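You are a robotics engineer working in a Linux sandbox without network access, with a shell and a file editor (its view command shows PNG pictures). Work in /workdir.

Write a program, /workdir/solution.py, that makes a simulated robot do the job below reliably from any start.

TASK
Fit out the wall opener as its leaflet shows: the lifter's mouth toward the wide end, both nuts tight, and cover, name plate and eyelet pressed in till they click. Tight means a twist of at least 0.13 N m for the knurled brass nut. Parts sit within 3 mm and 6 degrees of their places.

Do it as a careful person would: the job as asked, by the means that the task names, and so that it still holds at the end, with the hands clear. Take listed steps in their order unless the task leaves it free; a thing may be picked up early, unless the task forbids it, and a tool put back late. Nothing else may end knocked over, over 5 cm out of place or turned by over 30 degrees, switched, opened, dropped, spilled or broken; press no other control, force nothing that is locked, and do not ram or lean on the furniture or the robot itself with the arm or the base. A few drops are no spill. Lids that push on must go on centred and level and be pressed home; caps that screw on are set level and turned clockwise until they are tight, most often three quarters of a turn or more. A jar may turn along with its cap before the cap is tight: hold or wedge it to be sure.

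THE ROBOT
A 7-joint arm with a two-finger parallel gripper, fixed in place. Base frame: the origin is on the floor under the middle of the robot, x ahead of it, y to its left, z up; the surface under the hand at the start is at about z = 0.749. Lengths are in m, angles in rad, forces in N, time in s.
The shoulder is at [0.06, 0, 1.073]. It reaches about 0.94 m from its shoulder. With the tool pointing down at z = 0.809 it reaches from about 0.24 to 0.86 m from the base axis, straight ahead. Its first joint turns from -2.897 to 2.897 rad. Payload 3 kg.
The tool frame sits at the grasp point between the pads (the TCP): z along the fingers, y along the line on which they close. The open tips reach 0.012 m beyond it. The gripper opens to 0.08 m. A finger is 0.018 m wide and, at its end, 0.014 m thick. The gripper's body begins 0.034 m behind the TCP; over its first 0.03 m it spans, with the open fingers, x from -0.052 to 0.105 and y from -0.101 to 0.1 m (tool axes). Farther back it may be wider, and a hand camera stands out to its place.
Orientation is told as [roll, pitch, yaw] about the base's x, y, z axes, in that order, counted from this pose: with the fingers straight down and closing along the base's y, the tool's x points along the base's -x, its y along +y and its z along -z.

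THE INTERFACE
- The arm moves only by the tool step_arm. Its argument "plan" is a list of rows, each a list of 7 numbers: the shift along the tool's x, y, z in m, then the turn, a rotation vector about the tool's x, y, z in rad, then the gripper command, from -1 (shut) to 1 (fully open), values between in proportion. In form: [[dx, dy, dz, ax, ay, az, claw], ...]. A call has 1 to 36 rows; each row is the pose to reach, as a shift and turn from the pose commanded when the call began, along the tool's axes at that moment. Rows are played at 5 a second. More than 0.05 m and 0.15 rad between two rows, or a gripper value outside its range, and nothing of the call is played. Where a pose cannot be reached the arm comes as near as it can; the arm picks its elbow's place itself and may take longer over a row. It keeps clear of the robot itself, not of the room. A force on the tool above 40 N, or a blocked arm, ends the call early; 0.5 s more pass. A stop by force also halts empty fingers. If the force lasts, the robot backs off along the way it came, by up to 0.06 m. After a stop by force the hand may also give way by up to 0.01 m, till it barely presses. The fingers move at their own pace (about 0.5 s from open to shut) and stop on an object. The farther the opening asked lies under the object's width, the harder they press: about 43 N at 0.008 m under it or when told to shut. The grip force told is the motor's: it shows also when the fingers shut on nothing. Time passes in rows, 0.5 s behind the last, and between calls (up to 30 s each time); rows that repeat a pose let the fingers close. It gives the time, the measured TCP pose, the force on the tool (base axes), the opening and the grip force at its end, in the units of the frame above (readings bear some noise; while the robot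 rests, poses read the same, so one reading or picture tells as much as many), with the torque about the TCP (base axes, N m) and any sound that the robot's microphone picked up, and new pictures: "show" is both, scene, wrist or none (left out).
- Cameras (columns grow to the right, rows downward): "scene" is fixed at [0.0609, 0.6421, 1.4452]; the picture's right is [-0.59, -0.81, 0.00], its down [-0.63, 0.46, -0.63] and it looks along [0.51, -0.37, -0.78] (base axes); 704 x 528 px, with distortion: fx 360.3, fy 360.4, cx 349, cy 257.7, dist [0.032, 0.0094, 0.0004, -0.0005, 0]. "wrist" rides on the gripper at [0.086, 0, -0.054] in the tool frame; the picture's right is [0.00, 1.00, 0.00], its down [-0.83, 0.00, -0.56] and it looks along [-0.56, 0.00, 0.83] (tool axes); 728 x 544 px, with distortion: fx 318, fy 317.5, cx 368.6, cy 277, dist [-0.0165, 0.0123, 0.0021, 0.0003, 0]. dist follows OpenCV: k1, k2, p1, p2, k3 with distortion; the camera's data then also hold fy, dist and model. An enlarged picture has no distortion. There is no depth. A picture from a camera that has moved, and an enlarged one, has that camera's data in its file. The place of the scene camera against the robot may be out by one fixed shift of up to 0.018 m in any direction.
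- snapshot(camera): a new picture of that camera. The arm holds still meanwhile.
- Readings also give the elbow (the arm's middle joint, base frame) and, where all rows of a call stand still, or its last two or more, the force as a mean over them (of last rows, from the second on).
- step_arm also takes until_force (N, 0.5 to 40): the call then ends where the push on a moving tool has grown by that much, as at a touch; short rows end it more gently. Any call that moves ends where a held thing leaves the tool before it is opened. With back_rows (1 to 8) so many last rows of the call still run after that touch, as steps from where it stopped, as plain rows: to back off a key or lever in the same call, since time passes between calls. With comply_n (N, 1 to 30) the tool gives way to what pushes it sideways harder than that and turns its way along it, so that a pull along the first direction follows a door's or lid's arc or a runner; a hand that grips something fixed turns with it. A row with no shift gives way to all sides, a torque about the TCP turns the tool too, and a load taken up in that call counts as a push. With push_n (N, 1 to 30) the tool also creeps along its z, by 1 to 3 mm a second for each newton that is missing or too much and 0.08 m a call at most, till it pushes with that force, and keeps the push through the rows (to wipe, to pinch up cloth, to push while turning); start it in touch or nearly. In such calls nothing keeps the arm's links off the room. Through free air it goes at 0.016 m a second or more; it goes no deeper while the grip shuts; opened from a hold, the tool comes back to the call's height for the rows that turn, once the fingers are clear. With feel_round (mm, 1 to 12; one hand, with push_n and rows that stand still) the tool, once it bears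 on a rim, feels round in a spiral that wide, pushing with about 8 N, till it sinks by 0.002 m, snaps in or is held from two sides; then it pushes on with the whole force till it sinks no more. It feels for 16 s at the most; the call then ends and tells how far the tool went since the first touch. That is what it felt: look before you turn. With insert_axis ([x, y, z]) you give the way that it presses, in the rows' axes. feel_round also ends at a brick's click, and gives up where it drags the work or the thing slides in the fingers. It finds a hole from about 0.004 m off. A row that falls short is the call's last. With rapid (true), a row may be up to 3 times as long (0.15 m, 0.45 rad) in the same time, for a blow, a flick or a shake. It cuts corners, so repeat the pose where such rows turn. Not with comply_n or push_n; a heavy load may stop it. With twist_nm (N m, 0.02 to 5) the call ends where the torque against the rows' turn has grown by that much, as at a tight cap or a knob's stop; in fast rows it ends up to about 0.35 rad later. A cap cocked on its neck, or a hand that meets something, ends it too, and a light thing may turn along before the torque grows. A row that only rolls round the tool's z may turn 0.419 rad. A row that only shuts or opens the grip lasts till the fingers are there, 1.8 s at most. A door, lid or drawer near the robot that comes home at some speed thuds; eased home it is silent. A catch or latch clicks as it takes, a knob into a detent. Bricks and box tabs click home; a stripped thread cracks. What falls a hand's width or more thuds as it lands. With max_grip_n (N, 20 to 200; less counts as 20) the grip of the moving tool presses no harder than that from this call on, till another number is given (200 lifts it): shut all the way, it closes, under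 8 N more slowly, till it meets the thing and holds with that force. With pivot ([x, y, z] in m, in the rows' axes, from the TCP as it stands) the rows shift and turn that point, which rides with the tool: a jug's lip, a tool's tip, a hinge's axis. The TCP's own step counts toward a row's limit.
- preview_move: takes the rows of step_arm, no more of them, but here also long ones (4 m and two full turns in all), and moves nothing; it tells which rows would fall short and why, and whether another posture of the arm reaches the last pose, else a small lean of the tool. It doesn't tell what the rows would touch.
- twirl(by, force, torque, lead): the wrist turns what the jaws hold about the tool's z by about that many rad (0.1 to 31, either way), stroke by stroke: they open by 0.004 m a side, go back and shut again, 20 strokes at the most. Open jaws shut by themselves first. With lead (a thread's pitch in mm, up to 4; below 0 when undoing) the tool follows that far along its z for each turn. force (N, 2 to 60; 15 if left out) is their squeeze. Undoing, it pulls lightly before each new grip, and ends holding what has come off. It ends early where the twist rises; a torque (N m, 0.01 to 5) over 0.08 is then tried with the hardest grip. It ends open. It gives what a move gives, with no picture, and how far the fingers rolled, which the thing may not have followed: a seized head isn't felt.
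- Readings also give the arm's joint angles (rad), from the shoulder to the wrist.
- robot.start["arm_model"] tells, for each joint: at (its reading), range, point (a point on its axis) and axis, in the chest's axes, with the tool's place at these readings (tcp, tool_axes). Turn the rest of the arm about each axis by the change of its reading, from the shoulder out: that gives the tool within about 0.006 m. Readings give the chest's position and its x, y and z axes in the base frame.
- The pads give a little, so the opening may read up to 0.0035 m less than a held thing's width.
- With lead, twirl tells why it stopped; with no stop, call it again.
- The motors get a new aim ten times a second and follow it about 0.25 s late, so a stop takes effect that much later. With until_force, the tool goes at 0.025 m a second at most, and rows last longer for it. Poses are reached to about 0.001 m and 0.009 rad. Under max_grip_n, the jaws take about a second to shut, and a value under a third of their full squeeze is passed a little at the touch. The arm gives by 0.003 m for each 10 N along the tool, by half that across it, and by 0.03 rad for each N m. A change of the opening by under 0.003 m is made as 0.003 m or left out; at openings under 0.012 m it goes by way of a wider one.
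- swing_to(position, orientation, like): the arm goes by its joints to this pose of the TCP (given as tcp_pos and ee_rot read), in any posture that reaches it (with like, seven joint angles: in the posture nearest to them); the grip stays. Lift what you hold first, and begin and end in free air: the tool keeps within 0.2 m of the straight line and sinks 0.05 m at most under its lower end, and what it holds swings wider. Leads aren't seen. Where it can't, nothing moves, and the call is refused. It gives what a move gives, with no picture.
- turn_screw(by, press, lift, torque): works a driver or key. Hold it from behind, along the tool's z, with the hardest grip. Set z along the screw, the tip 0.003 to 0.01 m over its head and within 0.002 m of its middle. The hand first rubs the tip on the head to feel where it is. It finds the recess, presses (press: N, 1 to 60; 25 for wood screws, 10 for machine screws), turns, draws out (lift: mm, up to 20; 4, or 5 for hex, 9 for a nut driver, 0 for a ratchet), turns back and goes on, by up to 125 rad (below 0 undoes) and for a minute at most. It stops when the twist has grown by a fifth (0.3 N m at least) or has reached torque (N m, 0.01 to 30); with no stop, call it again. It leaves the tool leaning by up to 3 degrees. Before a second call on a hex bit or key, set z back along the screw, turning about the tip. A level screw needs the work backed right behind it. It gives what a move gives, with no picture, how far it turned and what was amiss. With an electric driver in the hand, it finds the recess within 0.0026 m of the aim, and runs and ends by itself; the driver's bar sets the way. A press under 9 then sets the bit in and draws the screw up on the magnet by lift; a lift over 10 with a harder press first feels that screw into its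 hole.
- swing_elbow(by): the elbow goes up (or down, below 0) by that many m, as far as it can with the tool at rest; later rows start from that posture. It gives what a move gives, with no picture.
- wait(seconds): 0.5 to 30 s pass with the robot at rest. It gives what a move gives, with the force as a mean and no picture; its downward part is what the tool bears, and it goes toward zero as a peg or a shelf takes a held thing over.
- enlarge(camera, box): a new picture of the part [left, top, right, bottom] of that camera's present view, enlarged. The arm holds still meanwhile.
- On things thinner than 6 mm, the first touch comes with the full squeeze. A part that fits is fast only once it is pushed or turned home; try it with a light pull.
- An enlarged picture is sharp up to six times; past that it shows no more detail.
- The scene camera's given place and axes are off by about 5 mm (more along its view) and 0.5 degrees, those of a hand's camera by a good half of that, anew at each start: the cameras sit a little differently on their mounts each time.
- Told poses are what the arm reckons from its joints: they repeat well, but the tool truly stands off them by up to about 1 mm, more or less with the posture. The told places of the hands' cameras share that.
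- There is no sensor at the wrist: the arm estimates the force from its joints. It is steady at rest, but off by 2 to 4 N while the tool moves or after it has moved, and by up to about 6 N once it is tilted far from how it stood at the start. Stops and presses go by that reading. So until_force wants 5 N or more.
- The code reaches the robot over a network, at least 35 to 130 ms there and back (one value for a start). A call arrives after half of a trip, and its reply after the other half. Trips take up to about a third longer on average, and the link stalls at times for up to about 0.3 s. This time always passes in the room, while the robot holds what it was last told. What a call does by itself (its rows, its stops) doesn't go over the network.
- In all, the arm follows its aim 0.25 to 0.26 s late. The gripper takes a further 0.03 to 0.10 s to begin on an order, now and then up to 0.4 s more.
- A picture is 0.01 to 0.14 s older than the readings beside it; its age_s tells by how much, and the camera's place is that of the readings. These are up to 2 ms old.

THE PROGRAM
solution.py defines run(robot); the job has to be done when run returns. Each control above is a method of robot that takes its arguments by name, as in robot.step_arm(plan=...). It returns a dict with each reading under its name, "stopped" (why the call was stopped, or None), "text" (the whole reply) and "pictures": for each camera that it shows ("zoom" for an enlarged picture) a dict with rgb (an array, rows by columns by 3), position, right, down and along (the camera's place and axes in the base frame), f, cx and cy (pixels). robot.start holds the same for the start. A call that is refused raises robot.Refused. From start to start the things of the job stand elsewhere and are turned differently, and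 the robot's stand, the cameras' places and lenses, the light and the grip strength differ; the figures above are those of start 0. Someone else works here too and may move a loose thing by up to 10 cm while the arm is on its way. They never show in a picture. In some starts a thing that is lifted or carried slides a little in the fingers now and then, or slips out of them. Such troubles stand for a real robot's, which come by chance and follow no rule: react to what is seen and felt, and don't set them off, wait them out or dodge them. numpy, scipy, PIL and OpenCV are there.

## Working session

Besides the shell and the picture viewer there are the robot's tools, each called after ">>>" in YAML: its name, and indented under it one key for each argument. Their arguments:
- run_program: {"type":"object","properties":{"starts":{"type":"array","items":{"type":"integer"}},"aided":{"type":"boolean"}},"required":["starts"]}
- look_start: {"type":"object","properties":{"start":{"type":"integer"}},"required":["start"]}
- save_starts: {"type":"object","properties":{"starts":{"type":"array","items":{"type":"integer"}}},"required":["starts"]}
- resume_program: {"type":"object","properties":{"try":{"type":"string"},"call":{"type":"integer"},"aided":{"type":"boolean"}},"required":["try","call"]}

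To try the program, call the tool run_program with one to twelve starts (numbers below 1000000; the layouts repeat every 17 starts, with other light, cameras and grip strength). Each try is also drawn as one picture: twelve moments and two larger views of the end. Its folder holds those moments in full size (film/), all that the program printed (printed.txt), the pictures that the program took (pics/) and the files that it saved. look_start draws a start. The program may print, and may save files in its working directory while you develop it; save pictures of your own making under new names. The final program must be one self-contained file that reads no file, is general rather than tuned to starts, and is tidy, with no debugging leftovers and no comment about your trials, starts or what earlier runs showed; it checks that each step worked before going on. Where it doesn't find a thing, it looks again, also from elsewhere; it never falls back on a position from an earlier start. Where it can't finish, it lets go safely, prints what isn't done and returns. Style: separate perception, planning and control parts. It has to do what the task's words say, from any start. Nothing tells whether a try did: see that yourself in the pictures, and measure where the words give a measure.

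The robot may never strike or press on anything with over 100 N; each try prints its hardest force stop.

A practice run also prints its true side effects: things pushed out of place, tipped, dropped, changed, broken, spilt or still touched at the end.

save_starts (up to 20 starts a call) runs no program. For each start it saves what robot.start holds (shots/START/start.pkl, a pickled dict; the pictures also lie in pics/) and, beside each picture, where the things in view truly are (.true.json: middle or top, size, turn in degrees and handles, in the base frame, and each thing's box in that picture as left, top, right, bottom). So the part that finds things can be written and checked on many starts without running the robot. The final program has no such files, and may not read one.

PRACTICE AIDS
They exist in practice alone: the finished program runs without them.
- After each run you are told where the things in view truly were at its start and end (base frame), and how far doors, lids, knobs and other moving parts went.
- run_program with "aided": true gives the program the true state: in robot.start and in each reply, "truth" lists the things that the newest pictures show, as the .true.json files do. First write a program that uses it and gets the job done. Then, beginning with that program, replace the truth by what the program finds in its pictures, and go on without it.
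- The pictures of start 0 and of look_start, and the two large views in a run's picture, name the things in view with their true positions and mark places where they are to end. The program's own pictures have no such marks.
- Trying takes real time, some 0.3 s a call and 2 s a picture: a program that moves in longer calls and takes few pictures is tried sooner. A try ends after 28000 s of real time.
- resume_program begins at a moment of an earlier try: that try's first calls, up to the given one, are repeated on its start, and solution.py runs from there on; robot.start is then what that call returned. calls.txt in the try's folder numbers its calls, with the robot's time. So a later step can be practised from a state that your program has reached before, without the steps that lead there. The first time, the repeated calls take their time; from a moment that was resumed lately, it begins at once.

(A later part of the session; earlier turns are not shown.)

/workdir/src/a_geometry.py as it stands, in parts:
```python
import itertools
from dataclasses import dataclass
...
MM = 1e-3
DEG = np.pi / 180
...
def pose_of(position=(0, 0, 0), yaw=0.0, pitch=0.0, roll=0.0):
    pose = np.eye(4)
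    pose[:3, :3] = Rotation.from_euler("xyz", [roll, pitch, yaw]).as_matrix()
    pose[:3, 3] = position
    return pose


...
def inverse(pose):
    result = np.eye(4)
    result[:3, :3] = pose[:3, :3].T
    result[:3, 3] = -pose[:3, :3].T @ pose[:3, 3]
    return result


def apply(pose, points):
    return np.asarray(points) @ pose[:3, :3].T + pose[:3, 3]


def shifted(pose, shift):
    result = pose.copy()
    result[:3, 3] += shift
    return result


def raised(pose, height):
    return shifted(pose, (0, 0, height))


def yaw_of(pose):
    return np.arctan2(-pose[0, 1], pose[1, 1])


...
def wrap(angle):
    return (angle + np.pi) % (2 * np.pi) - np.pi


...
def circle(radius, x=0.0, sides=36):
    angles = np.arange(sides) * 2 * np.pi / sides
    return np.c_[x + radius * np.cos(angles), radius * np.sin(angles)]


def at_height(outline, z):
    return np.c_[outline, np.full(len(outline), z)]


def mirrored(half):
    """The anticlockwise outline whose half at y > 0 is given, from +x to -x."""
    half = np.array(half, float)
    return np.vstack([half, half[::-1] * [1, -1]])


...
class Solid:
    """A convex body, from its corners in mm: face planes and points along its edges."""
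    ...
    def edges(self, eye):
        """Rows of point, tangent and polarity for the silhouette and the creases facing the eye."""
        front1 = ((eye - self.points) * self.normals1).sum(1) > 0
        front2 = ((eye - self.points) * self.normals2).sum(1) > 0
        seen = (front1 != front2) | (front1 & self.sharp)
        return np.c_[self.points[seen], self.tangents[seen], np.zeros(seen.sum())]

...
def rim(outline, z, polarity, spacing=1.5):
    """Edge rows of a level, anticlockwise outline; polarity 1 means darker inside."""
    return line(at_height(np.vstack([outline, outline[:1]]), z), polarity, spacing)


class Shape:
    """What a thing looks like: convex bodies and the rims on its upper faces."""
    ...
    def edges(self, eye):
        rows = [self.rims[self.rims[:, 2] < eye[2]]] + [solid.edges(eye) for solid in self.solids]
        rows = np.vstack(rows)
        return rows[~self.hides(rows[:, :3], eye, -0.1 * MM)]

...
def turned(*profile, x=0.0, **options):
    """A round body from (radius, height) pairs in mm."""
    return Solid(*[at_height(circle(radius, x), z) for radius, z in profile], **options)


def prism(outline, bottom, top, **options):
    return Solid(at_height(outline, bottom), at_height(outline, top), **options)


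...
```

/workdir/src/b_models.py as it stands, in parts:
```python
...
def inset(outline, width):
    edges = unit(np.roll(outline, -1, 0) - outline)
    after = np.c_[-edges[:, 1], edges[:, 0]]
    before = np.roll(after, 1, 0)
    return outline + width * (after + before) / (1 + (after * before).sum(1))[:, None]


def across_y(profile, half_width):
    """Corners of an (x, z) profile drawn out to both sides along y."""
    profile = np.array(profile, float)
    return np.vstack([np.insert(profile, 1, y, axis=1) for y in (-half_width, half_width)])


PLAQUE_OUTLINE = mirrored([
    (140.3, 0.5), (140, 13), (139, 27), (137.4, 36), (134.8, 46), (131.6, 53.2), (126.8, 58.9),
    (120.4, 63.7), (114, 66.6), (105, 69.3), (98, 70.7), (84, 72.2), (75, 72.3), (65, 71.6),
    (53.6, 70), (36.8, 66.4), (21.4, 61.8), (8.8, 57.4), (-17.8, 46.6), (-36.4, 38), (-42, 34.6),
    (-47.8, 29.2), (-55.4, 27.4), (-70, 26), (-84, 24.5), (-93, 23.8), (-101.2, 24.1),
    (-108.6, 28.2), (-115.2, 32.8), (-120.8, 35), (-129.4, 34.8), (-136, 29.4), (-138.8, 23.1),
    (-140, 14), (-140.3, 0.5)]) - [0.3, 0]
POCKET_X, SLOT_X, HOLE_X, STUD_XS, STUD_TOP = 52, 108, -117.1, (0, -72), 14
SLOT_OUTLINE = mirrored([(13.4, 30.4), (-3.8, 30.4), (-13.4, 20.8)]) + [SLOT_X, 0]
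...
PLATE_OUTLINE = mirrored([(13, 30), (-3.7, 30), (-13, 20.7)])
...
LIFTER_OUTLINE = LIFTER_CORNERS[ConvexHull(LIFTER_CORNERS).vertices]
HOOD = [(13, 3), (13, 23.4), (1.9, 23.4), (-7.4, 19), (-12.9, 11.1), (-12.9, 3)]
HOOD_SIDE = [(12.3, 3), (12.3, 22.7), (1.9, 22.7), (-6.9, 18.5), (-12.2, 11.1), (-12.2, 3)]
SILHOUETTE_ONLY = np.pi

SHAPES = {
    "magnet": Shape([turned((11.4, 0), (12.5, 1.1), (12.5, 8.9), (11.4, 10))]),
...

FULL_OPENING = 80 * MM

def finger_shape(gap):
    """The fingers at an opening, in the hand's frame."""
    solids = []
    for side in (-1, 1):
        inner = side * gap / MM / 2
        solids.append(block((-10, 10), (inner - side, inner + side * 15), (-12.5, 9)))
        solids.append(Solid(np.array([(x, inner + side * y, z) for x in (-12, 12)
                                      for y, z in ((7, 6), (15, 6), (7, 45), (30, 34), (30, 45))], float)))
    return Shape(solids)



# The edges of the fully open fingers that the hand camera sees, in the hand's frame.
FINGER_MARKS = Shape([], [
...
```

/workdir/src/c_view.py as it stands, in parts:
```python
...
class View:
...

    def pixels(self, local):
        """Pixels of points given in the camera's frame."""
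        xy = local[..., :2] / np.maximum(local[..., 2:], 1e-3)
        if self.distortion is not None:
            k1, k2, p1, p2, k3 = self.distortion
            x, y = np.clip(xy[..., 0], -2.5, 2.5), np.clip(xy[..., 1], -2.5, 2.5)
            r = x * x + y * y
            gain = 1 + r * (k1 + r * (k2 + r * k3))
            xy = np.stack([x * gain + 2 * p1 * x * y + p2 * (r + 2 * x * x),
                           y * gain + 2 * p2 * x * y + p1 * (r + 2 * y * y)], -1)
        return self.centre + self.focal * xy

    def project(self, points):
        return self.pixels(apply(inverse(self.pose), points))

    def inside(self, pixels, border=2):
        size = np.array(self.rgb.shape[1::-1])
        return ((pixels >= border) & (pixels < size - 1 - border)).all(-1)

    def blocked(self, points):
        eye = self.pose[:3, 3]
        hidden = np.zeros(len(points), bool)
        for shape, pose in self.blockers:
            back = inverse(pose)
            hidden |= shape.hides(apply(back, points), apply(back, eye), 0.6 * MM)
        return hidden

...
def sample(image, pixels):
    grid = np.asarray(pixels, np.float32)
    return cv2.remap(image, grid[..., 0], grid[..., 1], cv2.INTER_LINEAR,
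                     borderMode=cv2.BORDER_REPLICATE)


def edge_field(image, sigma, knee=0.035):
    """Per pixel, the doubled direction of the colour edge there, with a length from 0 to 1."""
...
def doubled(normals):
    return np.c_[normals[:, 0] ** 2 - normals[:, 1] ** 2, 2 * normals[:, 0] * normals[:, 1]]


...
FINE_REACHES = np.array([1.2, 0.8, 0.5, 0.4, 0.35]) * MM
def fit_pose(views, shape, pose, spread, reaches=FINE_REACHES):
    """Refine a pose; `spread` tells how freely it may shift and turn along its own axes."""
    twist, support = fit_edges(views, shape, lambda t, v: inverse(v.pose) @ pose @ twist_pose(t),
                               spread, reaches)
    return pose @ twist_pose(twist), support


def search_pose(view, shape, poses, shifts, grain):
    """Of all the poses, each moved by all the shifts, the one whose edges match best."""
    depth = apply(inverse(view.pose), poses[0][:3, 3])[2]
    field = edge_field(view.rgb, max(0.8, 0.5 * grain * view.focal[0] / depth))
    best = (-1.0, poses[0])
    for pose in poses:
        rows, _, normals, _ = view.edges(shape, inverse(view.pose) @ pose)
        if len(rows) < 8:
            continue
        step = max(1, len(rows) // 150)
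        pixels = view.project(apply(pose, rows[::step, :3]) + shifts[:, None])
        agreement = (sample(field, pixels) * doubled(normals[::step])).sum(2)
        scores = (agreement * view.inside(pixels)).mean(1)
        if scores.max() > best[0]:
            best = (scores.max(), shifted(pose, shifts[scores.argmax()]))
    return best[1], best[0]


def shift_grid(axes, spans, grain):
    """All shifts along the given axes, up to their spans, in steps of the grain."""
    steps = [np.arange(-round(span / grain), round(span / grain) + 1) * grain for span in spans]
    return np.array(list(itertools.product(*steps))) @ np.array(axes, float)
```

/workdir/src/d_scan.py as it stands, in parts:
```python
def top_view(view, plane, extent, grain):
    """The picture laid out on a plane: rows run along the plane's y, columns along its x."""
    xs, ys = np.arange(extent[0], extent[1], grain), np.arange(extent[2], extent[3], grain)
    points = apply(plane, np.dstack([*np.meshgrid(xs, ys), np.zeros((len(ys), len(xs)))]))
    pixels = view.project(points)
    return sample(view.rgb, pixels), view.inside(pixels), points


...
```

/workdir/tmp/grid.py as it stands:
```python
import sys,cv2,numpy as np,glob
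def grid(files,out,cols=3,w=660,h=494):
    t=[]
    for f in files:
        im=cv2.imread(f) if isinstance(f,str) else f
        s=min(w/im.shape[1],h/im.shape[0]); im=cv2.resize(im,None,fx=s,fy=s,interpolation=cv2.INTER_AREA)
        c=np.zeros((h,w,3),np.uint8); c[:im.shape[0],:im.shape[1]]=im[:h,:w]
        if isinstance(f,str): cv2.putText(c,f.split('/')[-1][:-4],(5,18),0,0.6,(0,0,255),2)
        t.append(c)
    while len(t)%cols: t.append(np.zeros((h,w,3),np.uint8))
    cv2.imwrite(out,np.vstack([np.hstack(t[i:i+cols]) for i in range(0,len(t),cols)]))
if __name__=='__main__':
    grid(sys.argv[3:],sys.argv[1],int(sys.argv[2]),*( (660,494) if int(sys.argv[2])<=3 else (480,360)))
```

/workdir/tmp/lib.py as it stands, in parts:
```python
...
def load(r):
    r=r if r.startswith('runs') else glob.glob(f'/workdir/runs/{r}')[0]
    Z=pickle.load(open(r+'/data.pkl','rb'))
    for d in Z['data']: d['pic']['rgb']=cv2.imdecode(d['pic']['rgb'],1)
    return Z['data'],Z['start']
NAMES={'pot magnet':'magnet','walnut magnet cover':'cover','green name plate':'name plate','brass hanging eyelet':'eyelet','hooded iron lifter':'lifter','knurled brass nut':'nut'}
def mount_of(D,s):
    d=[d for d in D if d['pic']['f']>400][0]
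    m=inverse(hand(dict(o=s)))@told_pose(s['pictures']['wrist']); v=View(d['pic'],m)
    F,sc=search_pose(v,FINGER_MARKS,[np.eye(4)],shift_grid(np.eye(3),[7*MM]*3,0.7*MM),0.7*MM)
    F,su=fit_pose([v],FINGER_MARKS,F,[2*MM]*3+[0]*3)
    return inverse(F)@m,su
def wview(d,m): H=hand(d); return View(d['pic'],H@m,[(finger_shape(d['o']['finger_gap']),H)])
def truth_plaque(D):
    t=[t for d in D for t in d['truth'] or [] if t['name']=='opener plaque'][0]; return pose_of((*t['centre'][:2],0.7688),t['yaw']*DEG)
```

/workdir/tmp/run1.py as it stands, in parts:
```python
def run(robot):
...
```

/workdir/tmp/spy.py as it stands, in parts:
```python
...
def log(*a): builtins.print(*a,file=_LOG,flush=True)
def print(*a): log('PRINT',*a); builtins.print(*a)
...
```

View /workdir/tmp/a.png

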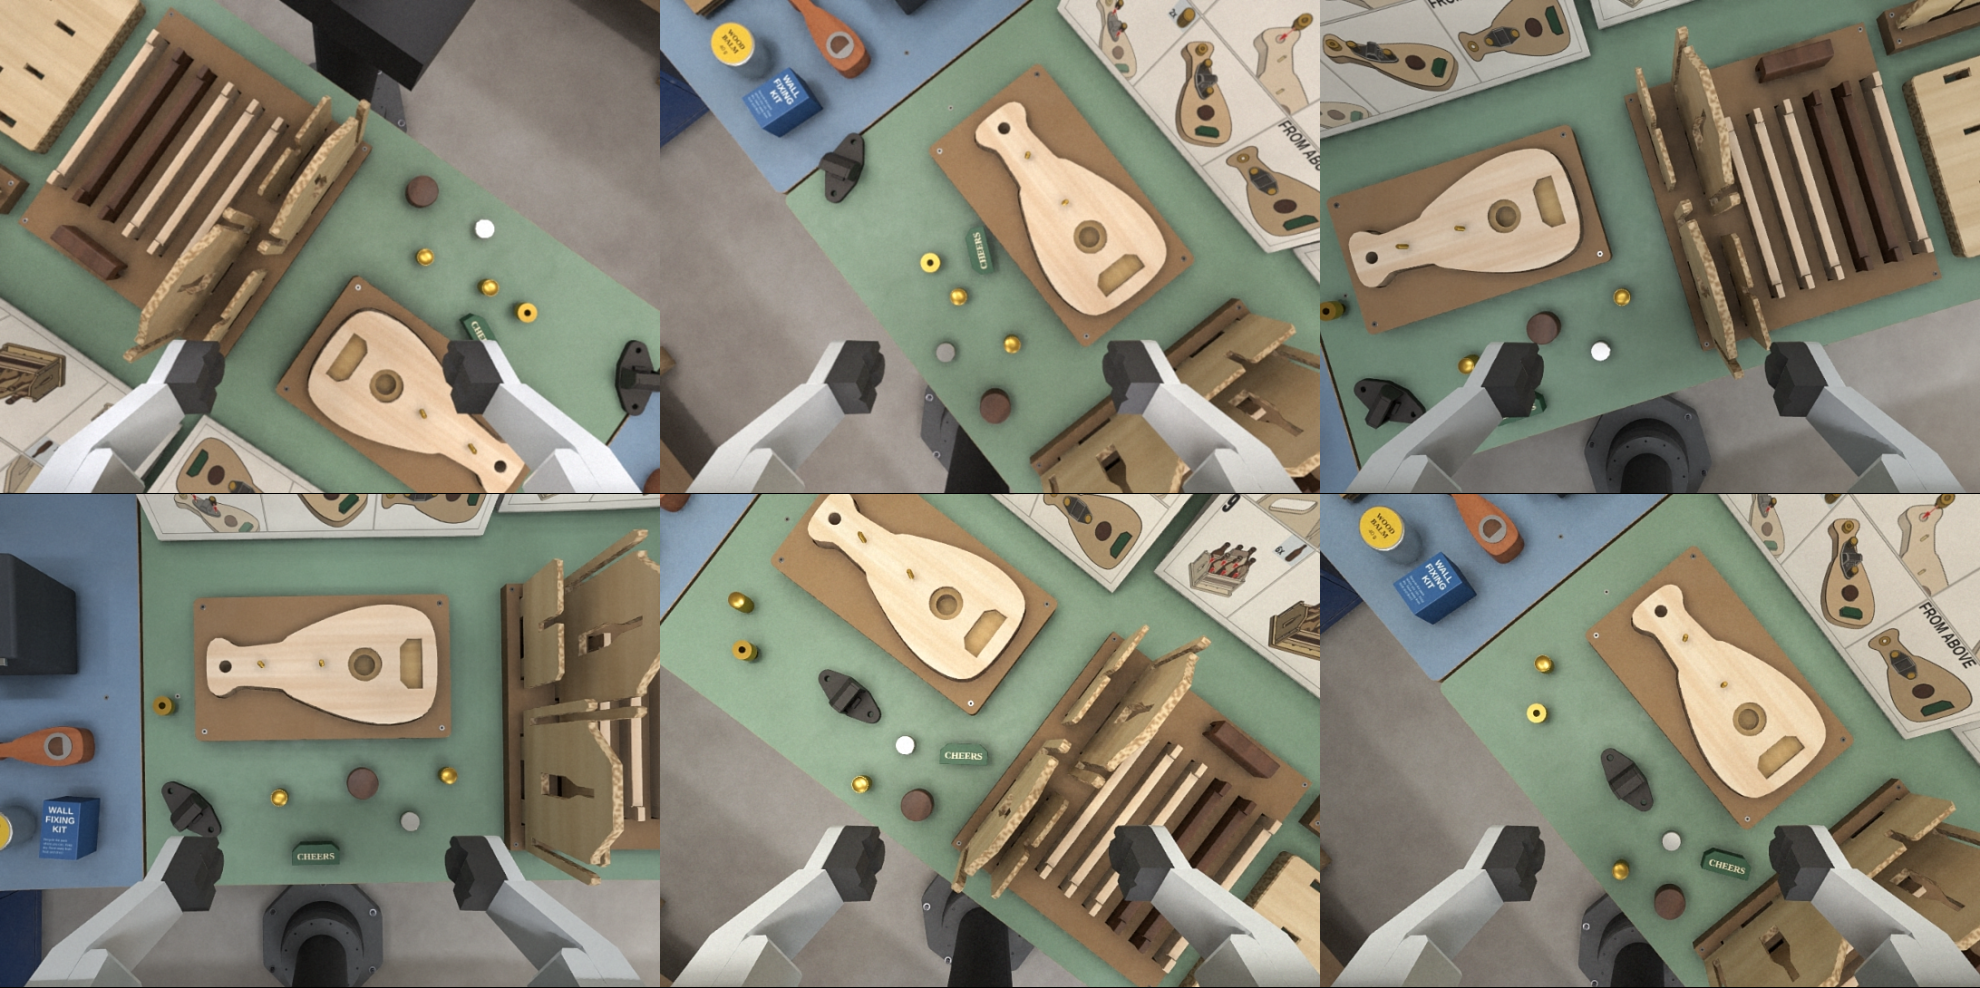

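```bash
cd /workdir; python - <<'E'
import re
s=open('src/b_models.py').read()
i=s.index('SHAPES = {'); j=s.index('FULL_OPENING = 80')
new='''
@dataclass(eq=False)
class Kind:
    """A kind of part. Its colour is the mean and spread of `tints` against the bench."""
    name: str
    shape: Shape
    colour: tuple
    is_round: bool = True

    def __post_init__(self):
        self.corners = np.vstack([solid.corners for solid in self.shape.solids])
        self.radius = np.linalg.norm(self.corners[:, :2], axis=1).max()
        self.height = self.corners[:, 2].max()
        self.area = ConvexHull(self.corners[:, :2]).volume


BRASS = ((0, 0.33, -0.6), (0.9, 0.18, 0.28))
MAGNET = Kind("magnet", Shape([turned((11.4, 0), (12.5, 1.1), (12.5, 8.9), (11.4, 10))]),
              ((0.25, 0.15, 0.13), (0.7, 0.08, 0.12)))
COVER = Kind("cover", Shape([turned((19, 0), (19.9, 1), (19.9, 14), (19.3, 15.4), (18, 16),
                                    crease=SILHOUETTE_ONLY)]),
             ((-0.55, 0.37, 0.02), (0.35, 0.1, 0.08)))
PLATE = Kind("name plate",
             Shape([Solid(at_height(inset(PLATE_OUTLINE, 0.7), 0), at_height(PLATE_OUTLINE, 0.7),
                          at_height(PLATE_OUTLINE, 13.3), at_height(inset(PLATE_OUTLINE, 0.7), 14))]),
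             ((-0.4, -0.17, -0.05), (0.3, 0.1, 0.09)), is_round=False)
EYELET = Kind("eyelet", Shape([turned((7, 0), (7, 8)), turned((12, 8), (12, 16))],
                              [rim(circle(4.4, 0, 24), 16, 1)]), BRASS)
LIFTER = Kind("lifter",
              Shape([prism(LIFTER_OUTLINE, 0, 4.8, crease=SILHOUETTE_ONLY),
                     Solid(across_y(HOOD, 19.3), across_y(HOOD_SIDE, 20), crease=SILHOUETTE_ONLY)],
                    [rim(circle(3.6, x, 16), 4.8, 0) for x in (-36, 36)]),
              ((-0.85, 0.19, 0.11), (0.4, 0.08, 0.09)), is_round=False)
NUT = Kind("nut", Shape([turned((9.5, 0), (10.3, 3), (10.3, 15.2), (7, 16.3), (3, 17))]), BRASS)
KINDS = (MAGNET, COVER, PLATE, EYELET, LIFTER, NUT)

'''
s=s[:i].rstrip('\n')+'\n\n'+new+s[j:]
s=s.replace('''POCKET_X, SLOT_X''','''PLAQUE_HEIGHT = 28.8 * MM
JIG_OUTLINE, JIG_HEIGHT = mirrored([(161, 91), (-161, 91)]), 18 * MM
POCKET_X, SLOT_X''')
s=s.replace("return Shape(solids)\n\n\n\n","return Shape(solids)\n\n\n")
open('src/b_models.py','w').write(s)
E
cat > src/f_parts.py <<'E'


# ======================================================================================
# Perception: finding the parts
# ======================================================================================

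@dataclass(eq=False)
class Sighting:
    kind: Kind
    pose: np.ndarray
    score: float


def tints(rgb, bench):
    """Lightness, redness and blueness against the bench's colour, all as log ratios."""
    ratio = np.log(rgb.astype(np.float32) + 8) - np.log(bench + 8).astype(np.float32)
    return ratio - ratio[..., 1:2] * np.float32([1, 0, 1])


def likeness(kind, rgb, bench):
    """How much each colour is that of a kind of part, from 0 to 1."""
    mean, spread = np.float32(kind.colour)[:, [1, 0, 2]]
    return 1 / (1 + (((tints(rgb, bench) - mean) / spread) ** 2).sum(-1) ** 2 / 9)


def bench_colour(view, plaque):
    """The colour of the bench top, from a band around the jig."""
    band = np.vstack([rim(JIG_OUTLINE + np.sign(JIG_OUTLINE) * width, -PLAQUE_HEIGHT / MM, 0, 5)[:, :3]
                      for width in (12, 20, 28)])
    points = apply(plaque, band)
    pixels = view.project(points)
    seen = view.inside(pixels) & ~view.blocked(points)
    return np.median(sample(view.smooth, pixels[seen][None])[0], 0) if seen.sum() > 40 else None


def ground_height(plaque, point):
    """The height of what a part at this point stands on: the plaque, its jig or the bench."""
    x, y, _ = apply(inverse(plaque), point) / MM
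    for outline, height in ((PLAQUE_OUTLINE, PLAQUE_HEIGHT), (JIG_OUTLINE, JIG_HEIGHT)):
        if cv2.pointPolygonTest(np.float32(outline), (x, y), False) > 0:
            return plaque[2, 3] - PLAQUE_HEIGHT + height
    return plaque[2, 3] - PLAQUE_HEIGHT


def colour_spots(kind, image, bench, grain, count):
    """Cells of a top view at the middle of patches with the colour and the size of a part."""
    inner = kind.radius / grain + 0.5
    outer = inner + 6 * MM / grain
    steps = np.arange(-int(outer), int(outer) + 1)
    distance = np.hypot(*np.meshgrid(steps, steps))
    disc, ring = distance <= inner, (distance > inner + 2) & (distance <= outer)
    kernel = (disc - ring * disc.sum() / ring.sum()) * grain ** 2 / kind.area
    response = cv2.filter2D(likeness(kind, image, bench), -1, np.float32(kernel))
    spots = []
    while len(spots) < count and response.max() > 0.2:
        row, column = np.unravel_index(response.argmax(), response.shape)
        spots.append((row, column))
        cv2.circle(response, (int(column), int(row)), int(inner), 0.0, -1)
    return spots


def colour_share(view, kind, pose, bench):
    """How much of a part's outline in the picture is filled with the part's colour."""
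    outline = cv2.convexHull(np.int32(view.project(apply(pose, kind.corners)).round()))
    mask = cv2.fillConvexPoly(np.zeros(view.rgb.shape[:2], np.uint8), outline, 1) > 0
    return likeness(kind, view.smooth[mask], bench).mean() if mask.any() else 0.0


def match_part(view, kind, place, span, grain, bench):
    """The best pose of a part that stands within the span of a place."""
    yaws = [0.0] if kind.is_round else np.linspace(0, 2 * np.pi, 72, endpoint=False)
    poses = [pose_of(place, yaw) for yaw in yaws]
    pose, _ = search_pose(view, kind.shape, poses, shift_grid(np.eye(3)[:2], [span] * 2, grain), grain)
    spread = [3 * MM, 3 * MM, 0, 0, 0, 0 if kind.is_round else 0.1]
    fits = [fit_pose([view], kind.shape, pose @ pose_of(yaw=yaw), spread, np.r_[2 * grain, grain, FINE_REACHES])
            for yaw in ([0.0] if kind.is_round else [0.0, np.pi])]
    pose, support = max(fits, key=lambda fit: fit[1])
    return Sighting(kind, pose, support * min(1.0, colour_share(view, kind, pose, bench) / 0.5))


def find_parts(view, plaque, kinds, bench, grain=1.5 * MM):
    """Sightings of these kinds of parts around the plaque, the best first."""
    plane = raised(plaque, 10 * MM - PLAQUE_HEIGHT)
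    image, seen, points = top_view(view, plane, (-0.38, 0.36, -0.42, 0.2), grain)
    image[~seen] = bench
    eye, sightings = view.pose[:3, 3], []
    for kind in kinds:
        for cell in colour_spots(kind, image, bench, grain, 5):
            spot = points[cell]
            if view.blocked(spot[None])[0]:
                continue
            ground = ground_height(plaque, spot)
            place = spot + (eye - spot) * (ground + 0.6 * kind.height - spot[2]) / (eye[2] - spot[2])
            sightings.append(match_part(view, kind, (*place[:2], ground), 0.4 * kind.radius, grain, bench))
    return sorted(sightings, key=lambda sighting: -sighting.score)
E
cat > tmp/t10.py <<'E'
from lib import *
import time
KN={k.name:k for k in KINDS}
for r in sorted(glob.glob('/workdir/runs/014_*')):
    D,s=load(r.split('/')[-1]); m,su=mount_of(D,s); P=truth_plaque(D)
    T={}
    for d in D:
        for t in d['truth']:
            if t['name'] in NAMES: T[(NAMES[t['name']],tuple(t['centre']))]=t
    for k in (0,3,7):
        v=wview(D[k],m); b=bench_colour(v,P); t0=time.time()
        S=find_parts(v,P,KINDS,b); out=[]; bad=[]
        for x in S:
            c=[(np.linalg.norm(np.array(t['centre'][:2])-x.pose[:2,3]),n,t) for (n,_),t in T.items()]
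            e,n,t=min(c,key=lambda c:c[0])
            if e<0.006 and n==x.kind.name: out.append('%s %.2f %.1f%s'%(n[:3],x.score,e*1e3,'' if x.kind.is_round else '/%.0f'%(wrap(yaw_of(x.pose)-t['yaw']*DEG)/DEG)))
            elif x.score>0.3: bad.append('%s%s %.2f'%(x.kind.name[:3],'@'+n[:3] if e<0.02 else '',x.score))
        print(r[-2:],k,'%.1fs'%(time.time()-t0),', '.join(out),'| BAD',', '.join(bad))
E
cd tmp; python t10.py
```

```text
17 0 8.5s cov 0.89 1.0, nut 0.77 1.7, nut 0.75 0.9, lif 0.74 1.1/179, eye 0.63 1.2, mag 0.57 1.1, nam 0.38 4.9/3 | BAD nut@eye 0.47, nut@eye 0.44, nut 0.41, eye 0.38, cov 0.38, lif 0.36, cov 0.30, eye@nut 0.30
17 3 11.5s lif 0.90 0.9/-0, cov 0.85 0.7, eye 0.74 0.2, nam 0.73 0.8/-0, nut 0.58 0.4, mag 0.56 1.0, nut 0.49 0.4 | BAD nut 0.37, eye 0.31, nut 0.31, mag 0.30
17 7 10.1s nut 0.95 1.9, nut 0.75 1.0, eye 0.75 0.6, nam 0.73 1.1/-0, lif 0.60 0.6/-0, mag 0.55 0.5, nut 0.34 3.0 | BAD nut@nut 0.41, nam@nam 0.40, nut@eye 0.38, eye@nut 0.36, lif 0.35, cov 0.30
18 0 9.1s cov 0.84 1.5, nut 0.84 1.5, eye 0.79 1.7, lif 0.76 3.2/0, nut 0.69 1.1, nam 0.48 2.3/2 | BAD nut 0.35, cov 0.34, nut@eye 0.31, eye 0.31, nut@eye 0.30
18 3 9.3s cov 0.83 1.6, eye 0.79 1.2, nut 0.75 1.3, lif 0.74 1.4/0, nam 0.70 1.0/0, mag 0.66 1.0, nut 0.56 1.3 | BAD nut 0.41, nut@eye 0.40, eye 0.36, eye@nut 0.34, mag 0.32, eye@nut 0.31, cov 0.31
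18 7 7.5s eye 0.86 1.6, lif 0.78 1.6/1, nam 0.73 1.9/0, mag 0.53 0.6, eye 0.45 4.6 | BAD nam@nam 0.54, nam@nam 0.44, lif 0.44, cov 0.39
20 0 10.5s cov 1.00 0.6, lif 0.85 2.0/-0, nut 0.77 1.7, eye 0.77 1.7, nam 0.64 1.1/0, nut 0.62 1.1 | BAD nut@eye 0.43, eye@eye 0.43, nut@eye 0.42, nut@nut 0.36
20 3 11.9s lif 0.86 2.0/-0, eye 0.80 2.0, nut 0.78 1.4, cov 0.78 2.0, nam 0.60 1.3/0, mag 0.60 1.5, nut 0.51 1.3 | BAD nut 0.46, cov 0.41, eye 0.39, mag 0.39, nut 0.33, nut@eye 0.33, eye 0.31, mag 0.31
20 7 8.6s cov 1.00 1.0, nam 0.85 0.9/1, lif 0.77 1.7/-0, eye 0.68 1.5, nut 0.57 1.2 | BAD nut@eye 0.42, cov 0.35, nut 0.31
21 0 13.1s cov 1.00 2.1, lif 0.91 1.9/1, eye 0.91 3.2, nut 0.67 2.3, mag 0.65 1.9, nut 0.48 4.9 | BAD nut@eye 0.35, lif 0.35, eye 0.34, nut@eye 0.34
21 3 11.1s lif 0.96 2.0/2, eye 0.89 3.3, cov 0.79 3.0, nut 0.75 2.7, nam 0.73 2.9/0, nut 0.67 3.1, mag 0.53 3.3 | BAD nut@eye 0.42, nut@eye 0.39, cov 0.36, lif 0.34, eye 0.33, mag 0.33, lif 0.31
21 7 8.2s eye 0.88 2.7, lif 0.88 1.9/0, nut 0.86 3.6, nut 0.86 3.7, nam 0.79 2.5/0, nut 0.66 2.8 | BAD nut@eye 0.33
25 0 14.3s eye 0.87 2.7, cov 0.83 1.4, nut 0.80 2.3, nut 0.80 2.3, lif 0.75 1.4/0, nut 0.67 1.8, nam 0.51 2.8/5, mag 0.48 0.7 | BAD nut@eye 0.44, nam 0.32, eye@nut 0.32, nam 0.31
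25 3 10.6s cov 1.00 0.2, lif 0.82 0.3/-0, nut 0.81 1.3, eye 0.80 0.7, nut 0.56 0.4, mag 0.55 0.6 | BAD nam@nam 0.50, nut 0.41, eye 0.37, mag 0.34, nut@eye 0.33, eye 0.31
25 7 9.1s lif 0.90 0.9/-0, eye 0.78 0.8, nut 0.69 0.6, mag 0.61 1.4 | BAD lif 0.39, nut@eye 0.36, cov 0.35, nut@eye 0.33, nut 0.32
29 0 9.1s lif 0.94 1.8/-0, cov 0.86 1.7, nut 0.73 2.0, mag 0.67 2.2, nut 0.60 0.8 | BAD nut 0.53, nut 0.36, cov 0.35, lif 0.34, cov 0.33, nam 0.31
29 3 11.0s cov 1.00 1.0, lif 0.85 1.3/-1, nam 0.79 0.6/1, mag 0.59 2.1, nut 0.57 1.7, nut 0.50 0.4, nam 0.37 5.3/9 | BAD eye@nut 0.35, eye 0.33, lif 0.32, nut 0.32
29 7 11.7s cov 1.00 0.8, eye 1.00 0.5, lif 0.78 1.4/-1, nut 0.77 1.0, nut 0.68 1.0, nam 0.61 2.1/1, mag 0.55 1.1 | BAD nut@nut 0.44, nut@eye 0.41, cov 0.40, cov 0.37, eye@nut 0.31
32 0 8.9s cov 1.00 0.4, nut 0.64 0.3, nut 0.62 0.4, mag 0.60 0.8, nut 0.59 0.4 | BAD lif 0.38, cov 0.35, eye 0.31
32 3 11.1s lif 0.92 0.3/0, nut 0.87 0.5, cov 0.87 1.0, eye 0.64 0.7, nam 0.60 0.8/-0, mag 0.57 2.7, nut 0.43 0.1 | BAD nut@eye 0.46, nut 0.42, eye 0.39, nut 0.32, cov 0.31
32 7 8.2s lif 0.83 0.2/1, nam 0.74 0.4/-0, cov 0.72 1.6, nut 0.68 0.5, eye 0.55 0.7, nut 0.51 0.7, mag 0.50 1.2 | BAD cov 0.40, nut@eye 0.33
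```

```bash
cd /workdir/tmp; cat > t11.py <<'E'
from lib import *
import cProfile,pstats
D,s=load('014_start17'); m,su=mount_of(D,s); P=truth_plaque(D)
v=wview(D[3],m); b=bench_colour(v,P)
cProfile.run('find_parts(v,P,KINDS,b)','/tmp/prof'); pstats.Stats('/tmp/prof').sort_stats('tottime').print_stats(10)
print([(k.name,[(len(s.planes),len(s.points)) for s in k.shape.solids]) for k in KINDS])
E
python t11.py | tail -22 | cut -c1-170
```

```text
Thu Dec 24 13:54:06 2026    /tmp/prof

         407579 function calls in 12.184 seconds

   Ordered by: internal time
   List reduced from 171 to 10 due to restriction <10>

   ncalls  tottime  percall  cumtime  percall filename:lineno(function)
     3189    3.230    0.001    3.700    0.001 /workdir/src/c_view.py:26(pixels)
    21109    3.211    0.000    3.211    0.000 {method 'reduce' of 'numpy.ufunc' objects}
       28    1.220    0.044   11.233    0.401 /workdir/src/c_view.py:152(search_pose)
     6474    1.148    0.000    1.150    0.000 /workdir/src/a_geometry.py:43(apply)
     1857    0.533    0.000    0.533    0.000 {remap}
     1445    0.512    0.000    1.579    0.001 /workdir/src/c_view.py:41(inside)
     4658    0.281    0.000    0.449    0.000 /workdir/src/a_geometry.py:121(hides)
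       28    0.198    0.007    1.108    0.040 /workdir/src/c_view.py:72(edge_field)


[('magnet', [(110, 396)]), ('cover', [(146, 792)]), ('name plate', [(20, 480)]), ('eyelet', [(38, 252), (38, 252)]), ('lifter', [(28, 374), (22, 380)]), ('nut', [(146, 72
```

```bash
cd /workdir; python - <<'E'
s=open('src/c_view.py').read()
i=s.index('def search_pose'); j=s.index('def shift_grid')
s=s[:i]+'''def search_pose(view, shape, poses, shifts, grain):
    """Of all the poses, each moved by all the shifts, the one whose edges match best."""
    back = inverse(view.pose)
    depth = apply(back, poses[0][:3, 3])[2]
    field = view.field(round(max(0.8, 0.5 * grain * view.focal[0] / depth), 1))
    moves = np.float32(shifts @ back[:3, :3].T)
    best = (-1.0, poses[0])
    for pose in poses:
        rows, pixels, normals, _ = view.edges(shape, back @ pose)
        if len(rows) < 8:
            continue
        some = slice(None, None, max(1, len(rows) // 120))
        points = np.float32(apply(back @ pose, rows[some, :3]))
        depths = points[:, 2] + moves[:, 2:]
        maps = [np.float32(pixels[some, k] - view.focal[k] * points[:, k] / points[:, 2])
                + np.float32(view.focal[k]) * (points[:, k] + moves[:, k, None]) / depths for k in (0, 1)]
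        found = cv2.remap(field, *maps, cv2.INTER_LINEAR, borderMode=cv2.BORDER_CONSTANT)
        scores = found.reshape(len(moves), -1) @ np.float32(doubled(normals[some]).ravel()) / len(points)
        if scores.max() > best[0]:
            best = (scores.max(), shifted(pose, shifts[scores.argmax()]))
    return best[1], best[0]


'''+s[j:]
s=s.replace('''0.8)

    def pixels(self''','''0.8)
        self.field = functools.cache(lambda sigma: edge_field(self.rgb, sigma))

    def pixels(self''')
open('src/c_view.py','w').write(s)
s=open('src/a_geometry.py').read()
s=s.replace('import itertools','import functools\nimport itertools')
open('src/a_geometry.py','w').write(s)
s=open('src/f_parts.py').read()
s=s.replace("pose, _ = search_pose(","pose, agreement = search_pose(")
s=s.replace("    return Sighting(kind, pose, support * min(1.0, colour_share(view, kind, pose, bench) / 0.5))",
"    r=Sighting(kind, pose, support * min(1.0, colour_share(view, kind, pose, bench) / 0.5)); r.dbg=(agreement,support,colour_share(view, kind, pose, bench)); return r")
open('src/f_parts.py','w').write(s)
E
cat > tmp/t10.py <<'E'
from lib import *
import time
rec=[]
for r in sorted(glob.glob('/workdir/runs/014_*')):
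    D,s=load(r.split('/')[-1]); m,su=mount_of(D,s); P=truth_plaque(D)
    T={}
    for d in D:
        for t in d['truth']:
            if t['name'] in NAMES: T[(NAMES[t['name']],tuple(t['centre']))]=t
    for k in (0,3,5,7):
        v=wview(D[k],m); b=bench_colour(v,P); t0=time.time()
        S=find_parts(v,P,KINDS,b)
        for x in S:
            c=[(np.linalg.norm(np.array(t['centre'][:2])-x.pose[:2,3]),n,t) for (n,_),t in T.items()]
            e,n,t=min(c,key=lambda c:c[0])
            rec.append((x.kind.name,0 if e<0.0045 and n==x.kind.name else 1 if e<0.025 else 2,*x.dbg))
print(time.time()-t0)
for k in KINDS:
    for c in (0,1,2):
        a=np.array([r[2:] for r in rec if r[0]==k.name and r[1]==c])
        if len(a): print(k.name,['true','onpart','else'][c],len(a),'agree',np.percentile(a[:,0],[0,10,50,90,100]).round(2),'sup',np.percentile(a[:,1],[0,10,50,90,100]).round(2),'col',np.percentile(a[:,2],[0,10,50,90,100]).round(2))
E
cd tmp; python t10.py
```

```text
1.5735304355621338
magnet true 24 agree [0.37 0.43 0.75 0.84 0.88] sup [0.42 0.5  0.55 0.65 0.67] col [0.67 0.77 0.88 0.91 0.95]
magnet else 87 agree [0.03 0.07 0.18 0.27 0.31] sup [0.07 0.16 0.22 0.3  0.39] col [0.63 0.83 0.9  0.98 1.  ]
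cover true 24 agree [0.75 0.77 0.81 0.87 0.93] sup [0.72 0.78 0.89 1.   1.  ] col [0.66 0.77 0.82 0.88 0.89]
cover onpart 1 agree [0.43 0.43 0.43 0.43 0.43] sup [0.39 0.39 0.39 0.39 0.39] col [0.3 0.3 0.3 0.3 0.3]
cover else 103 agree [0.05 0.12 0.23 0.54 0.61] sup [0.13 0.22 0.29 0.43 0.55] col [0.19 0.3  0.36 0.45 0.53]
name plate true 19 agree [0.38 0.45 0.59 0.7  0.74] sup [0.48 0.55 0.64 0.79 0.84] col [0.55 0.59 0.67 0.71 0.72]
name plate onpart 18 agree [0.14 0.15 0.24 0.44 0.48] sup [0.15 0.22 0.35 0.52 0.55] col [0.2  0.26 0.53 0.63 0.68]
name plate else 103 agree [0.07 0.12 0.21 0.3  0.63] sup [0.   0.09 0.27 0.36 0.41] col [0.01 0.2  0.33 0.4  0.55]
eyelet true 25 agree [0.74 0.77 0.86 0.92 0.95] sup [0.55 0.64 0.79 0.9  1.  ] col [0.76 0.79 0.87 0.93 0.94]
eyelet onpart 57 agree [0.15 0.51 0.58 0.64 0.68] sup [0.13 0.19 0.25 0.32 0.45] col [0.52 0.67 0.73 0.75 0.78]
eyelet else 51 agree [0.03 0.17 0.29 0.33 0.36] sup [0.08 0.19 0.28 0.37 0.43] col [0.34 0.54 0.63 0.65 0.65]
lifter true 26 agree [0.61 0.67 0.73 0.79 0.86] sup [0.6  0.75 0.85 0.93 0.97] col [0.67 0.73 0.84 0.89 0.89]
lifter else 54 agree [0.07 0.14 0.24 0.29 0.38] sup [0.   0.15 0.25 0.35 0.44] col [0.24 0.5  0.77 0.87 0.92]
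nut true 55 agree [0.47 0.72 0.77 0.82 0.88] sup [0.35 0.5  0.67 0.8  0.93] col [0.73 0.79 0.85 0.89 0.91]
nut onpart 43 agree [0.28 0.36 0.61 0.71 0.75] sup [0.23 0.26 0.35 0.44 0.48] col [0.58 0.63 0.8  0.95 0.97]
nut else 34 agree [0.03 0.15 0.28 0.34 0.41] sup [0.18 0.23 0.33 0.42 0.53] col [0.36 0.48 0.61 0.66 0.67]
```

```bash
cd /workdir/runs; for r in 010 011 012 013; do wc -l ${r}_start0/log.txt; done; sed -n '/^def run/,$p' 013_start0/solution.py | head -60; tail -42 013_start0/log.txt | cut -c1-200
```

```text
78 010_start0/log.txt
79 011_start0/log.txt
46 012_start0/log.txt
55 013_start0/log.txt
def run(robot):
    a=Arm(robot); K=a.kin
    def tr(): a.zoom('nut on',apply(a.pose,(0,0,-0.012)),0.03); log('   nut',[(t['centre'],t['yaw'],t['tilt'],t['foot_top_z']) for t in a.truth if 'brass nut' in t['name'] and t['centre'][0]>0.5])
    C=np.array([0.5302,0.4601,a.pose[2,3]])
    def rows(L,tag,**k):
        o=robot.step_arm(plan=[[*twist_of(TOOL_IN_HAND@inverse(a.aim)@p@TOOL_IN_HAND),c] for p,c in L],**k)
        a.take(o); a.aim=L[-1][0]; a.show(tag+' yaw %.1f'%(yaw_of(a.pose)/DEG))
        if o['stopped']: a.aim=a.pose.copy()
    op=0.027/0.04-1
    H=lambda y,dz=0: pose_of((C[0],C[1],C[2]+dz),y*DEG)
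    def back():
        y=yaw_of(a.aim)/DEG
        rows([(H(y),op)]+[(H(v),op) for v in np.linspace(y,120,4)[1:]],'back'); tr()
    try:
        tr()
        for g in range(7):
            rows([(H(120),-1)]*2,'shut',max_grip_n=200)
            if g in (2,5):
                for y in range(110,59,-10): rows([(H(y),-1)],'step')
            else: rows([(H(y),-1) for y in range(110,59,-10)],'turn')
            back()
        o=robot.twirl(by=0.8,force=30,torque=0.2,lead=1); log(o['text']); a.take(o); tr()
    finally: a.save()
14 step yaw 79.8 362.2 [0.5306, 0.4604, 0.7911] err [ 0.4 -0.3 -0.7  2.   2.  -3.3] F [-2.9, 0.8, 2.9] [-0.11, 0.08, -0.04] 0.02 42.6   
15 step yaw 70.1 362.9 [0.5305, 0.4602, 0.7911] err [ 0.2 -0.2 -0.7 -0.   2.   1.3] F [-1.3, 1.0, 0.7] [-0.22, -0.16, 0.17] 0.0197 42.7   
16 step yaw 60.1 363.7 [0.5306, 0.4603, 0.7911] err [ 0.4 -0.2 -0.7 -0.   2.   1.8] F [-1.6, -0.2, 3.7] [-0.02, -0.21, 0.33] 0.02 43.5   
17 back yaw 120.1 365.1 [0.5308, 0.4599, 0.791] err [-0.5 -0.4 -0.8  2.   0.   1.6] F [0.6, 0.7, -0.4] [0.02, -0.17, 0.06] 0.027 0.0   
   nut [([0.53, 0.46, 0.783], 105.0, 0, [0.775, 0.792])]
19 shut yaw 119.9 366.3 [0.5309, 0.4598, 0.7911] err [-0.6 -0.5 -0.7  2.   1.  -1.4] F [-0.02, 0.06, 0.26] [-0.14, 0.03, 0.08] 0.02 43.2   
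20 turn yaw 60.3 368.1 [0.5303, 0.4605, 0.791] err [ 0.4  0.1 -0.8 -2.   2.   4.8] F [-1.9, -0.2, 1.0] [0.14, -0.19, 0.4] 0.0197 43.2   
21 back yaw 120.2 369.7 [0.5304, 0.4603, 0.791] err [ 0.1 -0.3 -0.8  1.   2.   3.6] F [-1.0, 0.7, 0.4] [-0.03, -0.13, -0.11] 0.0267 0.0   
   nut [([0.53, 0.461, 0.783], 104.0, 0, [0.775, 0.792])]
23 shut yaw 119.9 370.9 [0.5311, 0.4605, 0.7912] err [-0.1 -1.  -0.6  0.   0.  -1.4] F [-0.93, -0.08, 1.06] [-0.13, 0.12, -0.15] 0.02 43.1   
24 turn yaw 60.2 372.7 [0.5301, 0.4606, 0.791] err [ 0.4  0.3 -0.8  2.   2.   2.8] F [0.3, 1.6, -0.3] [-0.01, -0.17, 0.41] 0.0197 43.1   
25 back yaw 120.3 374.2 [0.5304, 0.461, 0.7918] err [ 0.7 -0.6  0.   2.   0.   5.6] F [0.2, 0.9, 0.0] [0.03, -0.18, -0.02] 0.0267 0.1   
   nut [([0.53, 0.461, 0.783], 102.0, 0, [0.775, 0.792])]
27 shut yaw 120.0 375.5 [0.5304, 0.4603, 0.7914] err [ 0.1 -0.3 -0.4  3.  -0.  -0.4] F [0.2, 0.92, 1.55] [-0.26, 0.18, 0.06] 0.0203 42.5   
28 step yaw 110.0 376.3 [0.5304, 0.4602, 0.7913] err [ 0.  -0.2 -0.5  4.   2.   0.1] F [-2.0, -2.4, 0.3] [0.03, -0.08, 0.11] 0.02 43.3   
29 step yaw 100.4 377.0 [0.5299, 0.4605, 0.7913] err [ 0.4  0.2 -0.5  2.   0.   6.7] F [-0.9, -0.7, -0.2] [-0.05, 0.05, 0.34] 0.0197 43.6   
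30 step yaw 90.4 377.8 [0.5299, 0.4604, 0.7913] err [ 0.3  0.3 -0.5  1.   0.   6.2] F [-2.6, 0.8, 1.4] [0.07, 0.08, 0.22] 0.02 42.9   
31 step yaw 80.1 378.6 [0.5303, 0.4604, 0.7913] err [ 0.3 -0.  -0.5  0.   0.   1.7] F [-3.2, 0.3, 3.0] [0.19, 0.05, 0.09] 0.0203 42.8   
32 step yaw 69.8 379.3 [0.5306, 0.46, 0.7913] err [ 0.  -0.4 -0.5  2.  -0.  -3.7] F [-1.4, 0.0, 0.9] [-0.13, 0.09, -0.02] 0.0197 43.1   
33 step yaw 60.5 380.2 [0.5303, 0.4604, 0.7913] err [ 0.3  0.1 -0.5  0.  -1.   8.8] F [0.0, 2.2, 0.6] [-0.07, 0.05, 0.37] 0.0197 43.5   
34 back yaw 120.0 381.6 [0.5299, 0.4604, 0.7914] err [ 0.4  0.1 -0.4 -2.   5.  -0.4] F [-0.8, 0.3, 0.8] [0.03, -0.05, 0.0] 0.0267 0.0   
   nut [([0.53, 0.46, 0.783], 100.0, 0, [0.775, 0.792])]
36 shut yaw 119.7 382.8 [0.5299, 0.4602, 0.7915] err [ 0.2  0.2 -0.3 -2.   5.  -5.4] F [-0.23, -0.04, 1.2] [-0.03, 0.08, 0.08] 0.02 43.5   
37 turn yaw 60.1 384.6 [0.53, 0.4605, 0.7914] err [ 0.2  0.4 -0.4  0.  -2.   1.8] F [-2.3, 1.2, 1.4] [-0.01, -0.15, 0.42] 0.0197 42.4   
38 back yaw 120.1 386.2 [0.5302, 0.4604, 0.7916] err [ 0.3 -0.1 -0.2 -0.   2.   1.6] F [0.5, -0.1, -0.7] [0.09, -0.17, 0.04] 0.0264 0.1   
   nut [([0.53, 0.46, 0.783], 99.0, 0, [0.775, 0.792])]
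clock: 398.8
tcp_pos: [0.5299, 0.4601, 0.7916]
ee_rot: [0.001, 0.003, 1.662]
contact_force: [-1.2, 0.9, 0.6]
mean force: [-1.16, 0.86, 0.69]
ft_torque: [0.02, -0.14, -0.07]
finger_gap: 0.0328
grip_force: 0.1
joint angles: [0.499, 0.757, 0.297, 1.754, -0.328, 0.681, -0.684]
elbow: [0.2892, 0.1529, 1.248]
chest position: [0.0, 0.0, 1.073]
chest axes: [[1.0, 0.0, 0.0], [0.0, 1.0, 0.0], [0.0, 0.0, 1.0]]
fingers rolled: 0.349
strokes: 2
stopped: the twist at the wrist rose to the torque asked for
   nut [([0.53, 0.46, 0.783], 99.0, 0, [0.775, 0.792])]
```

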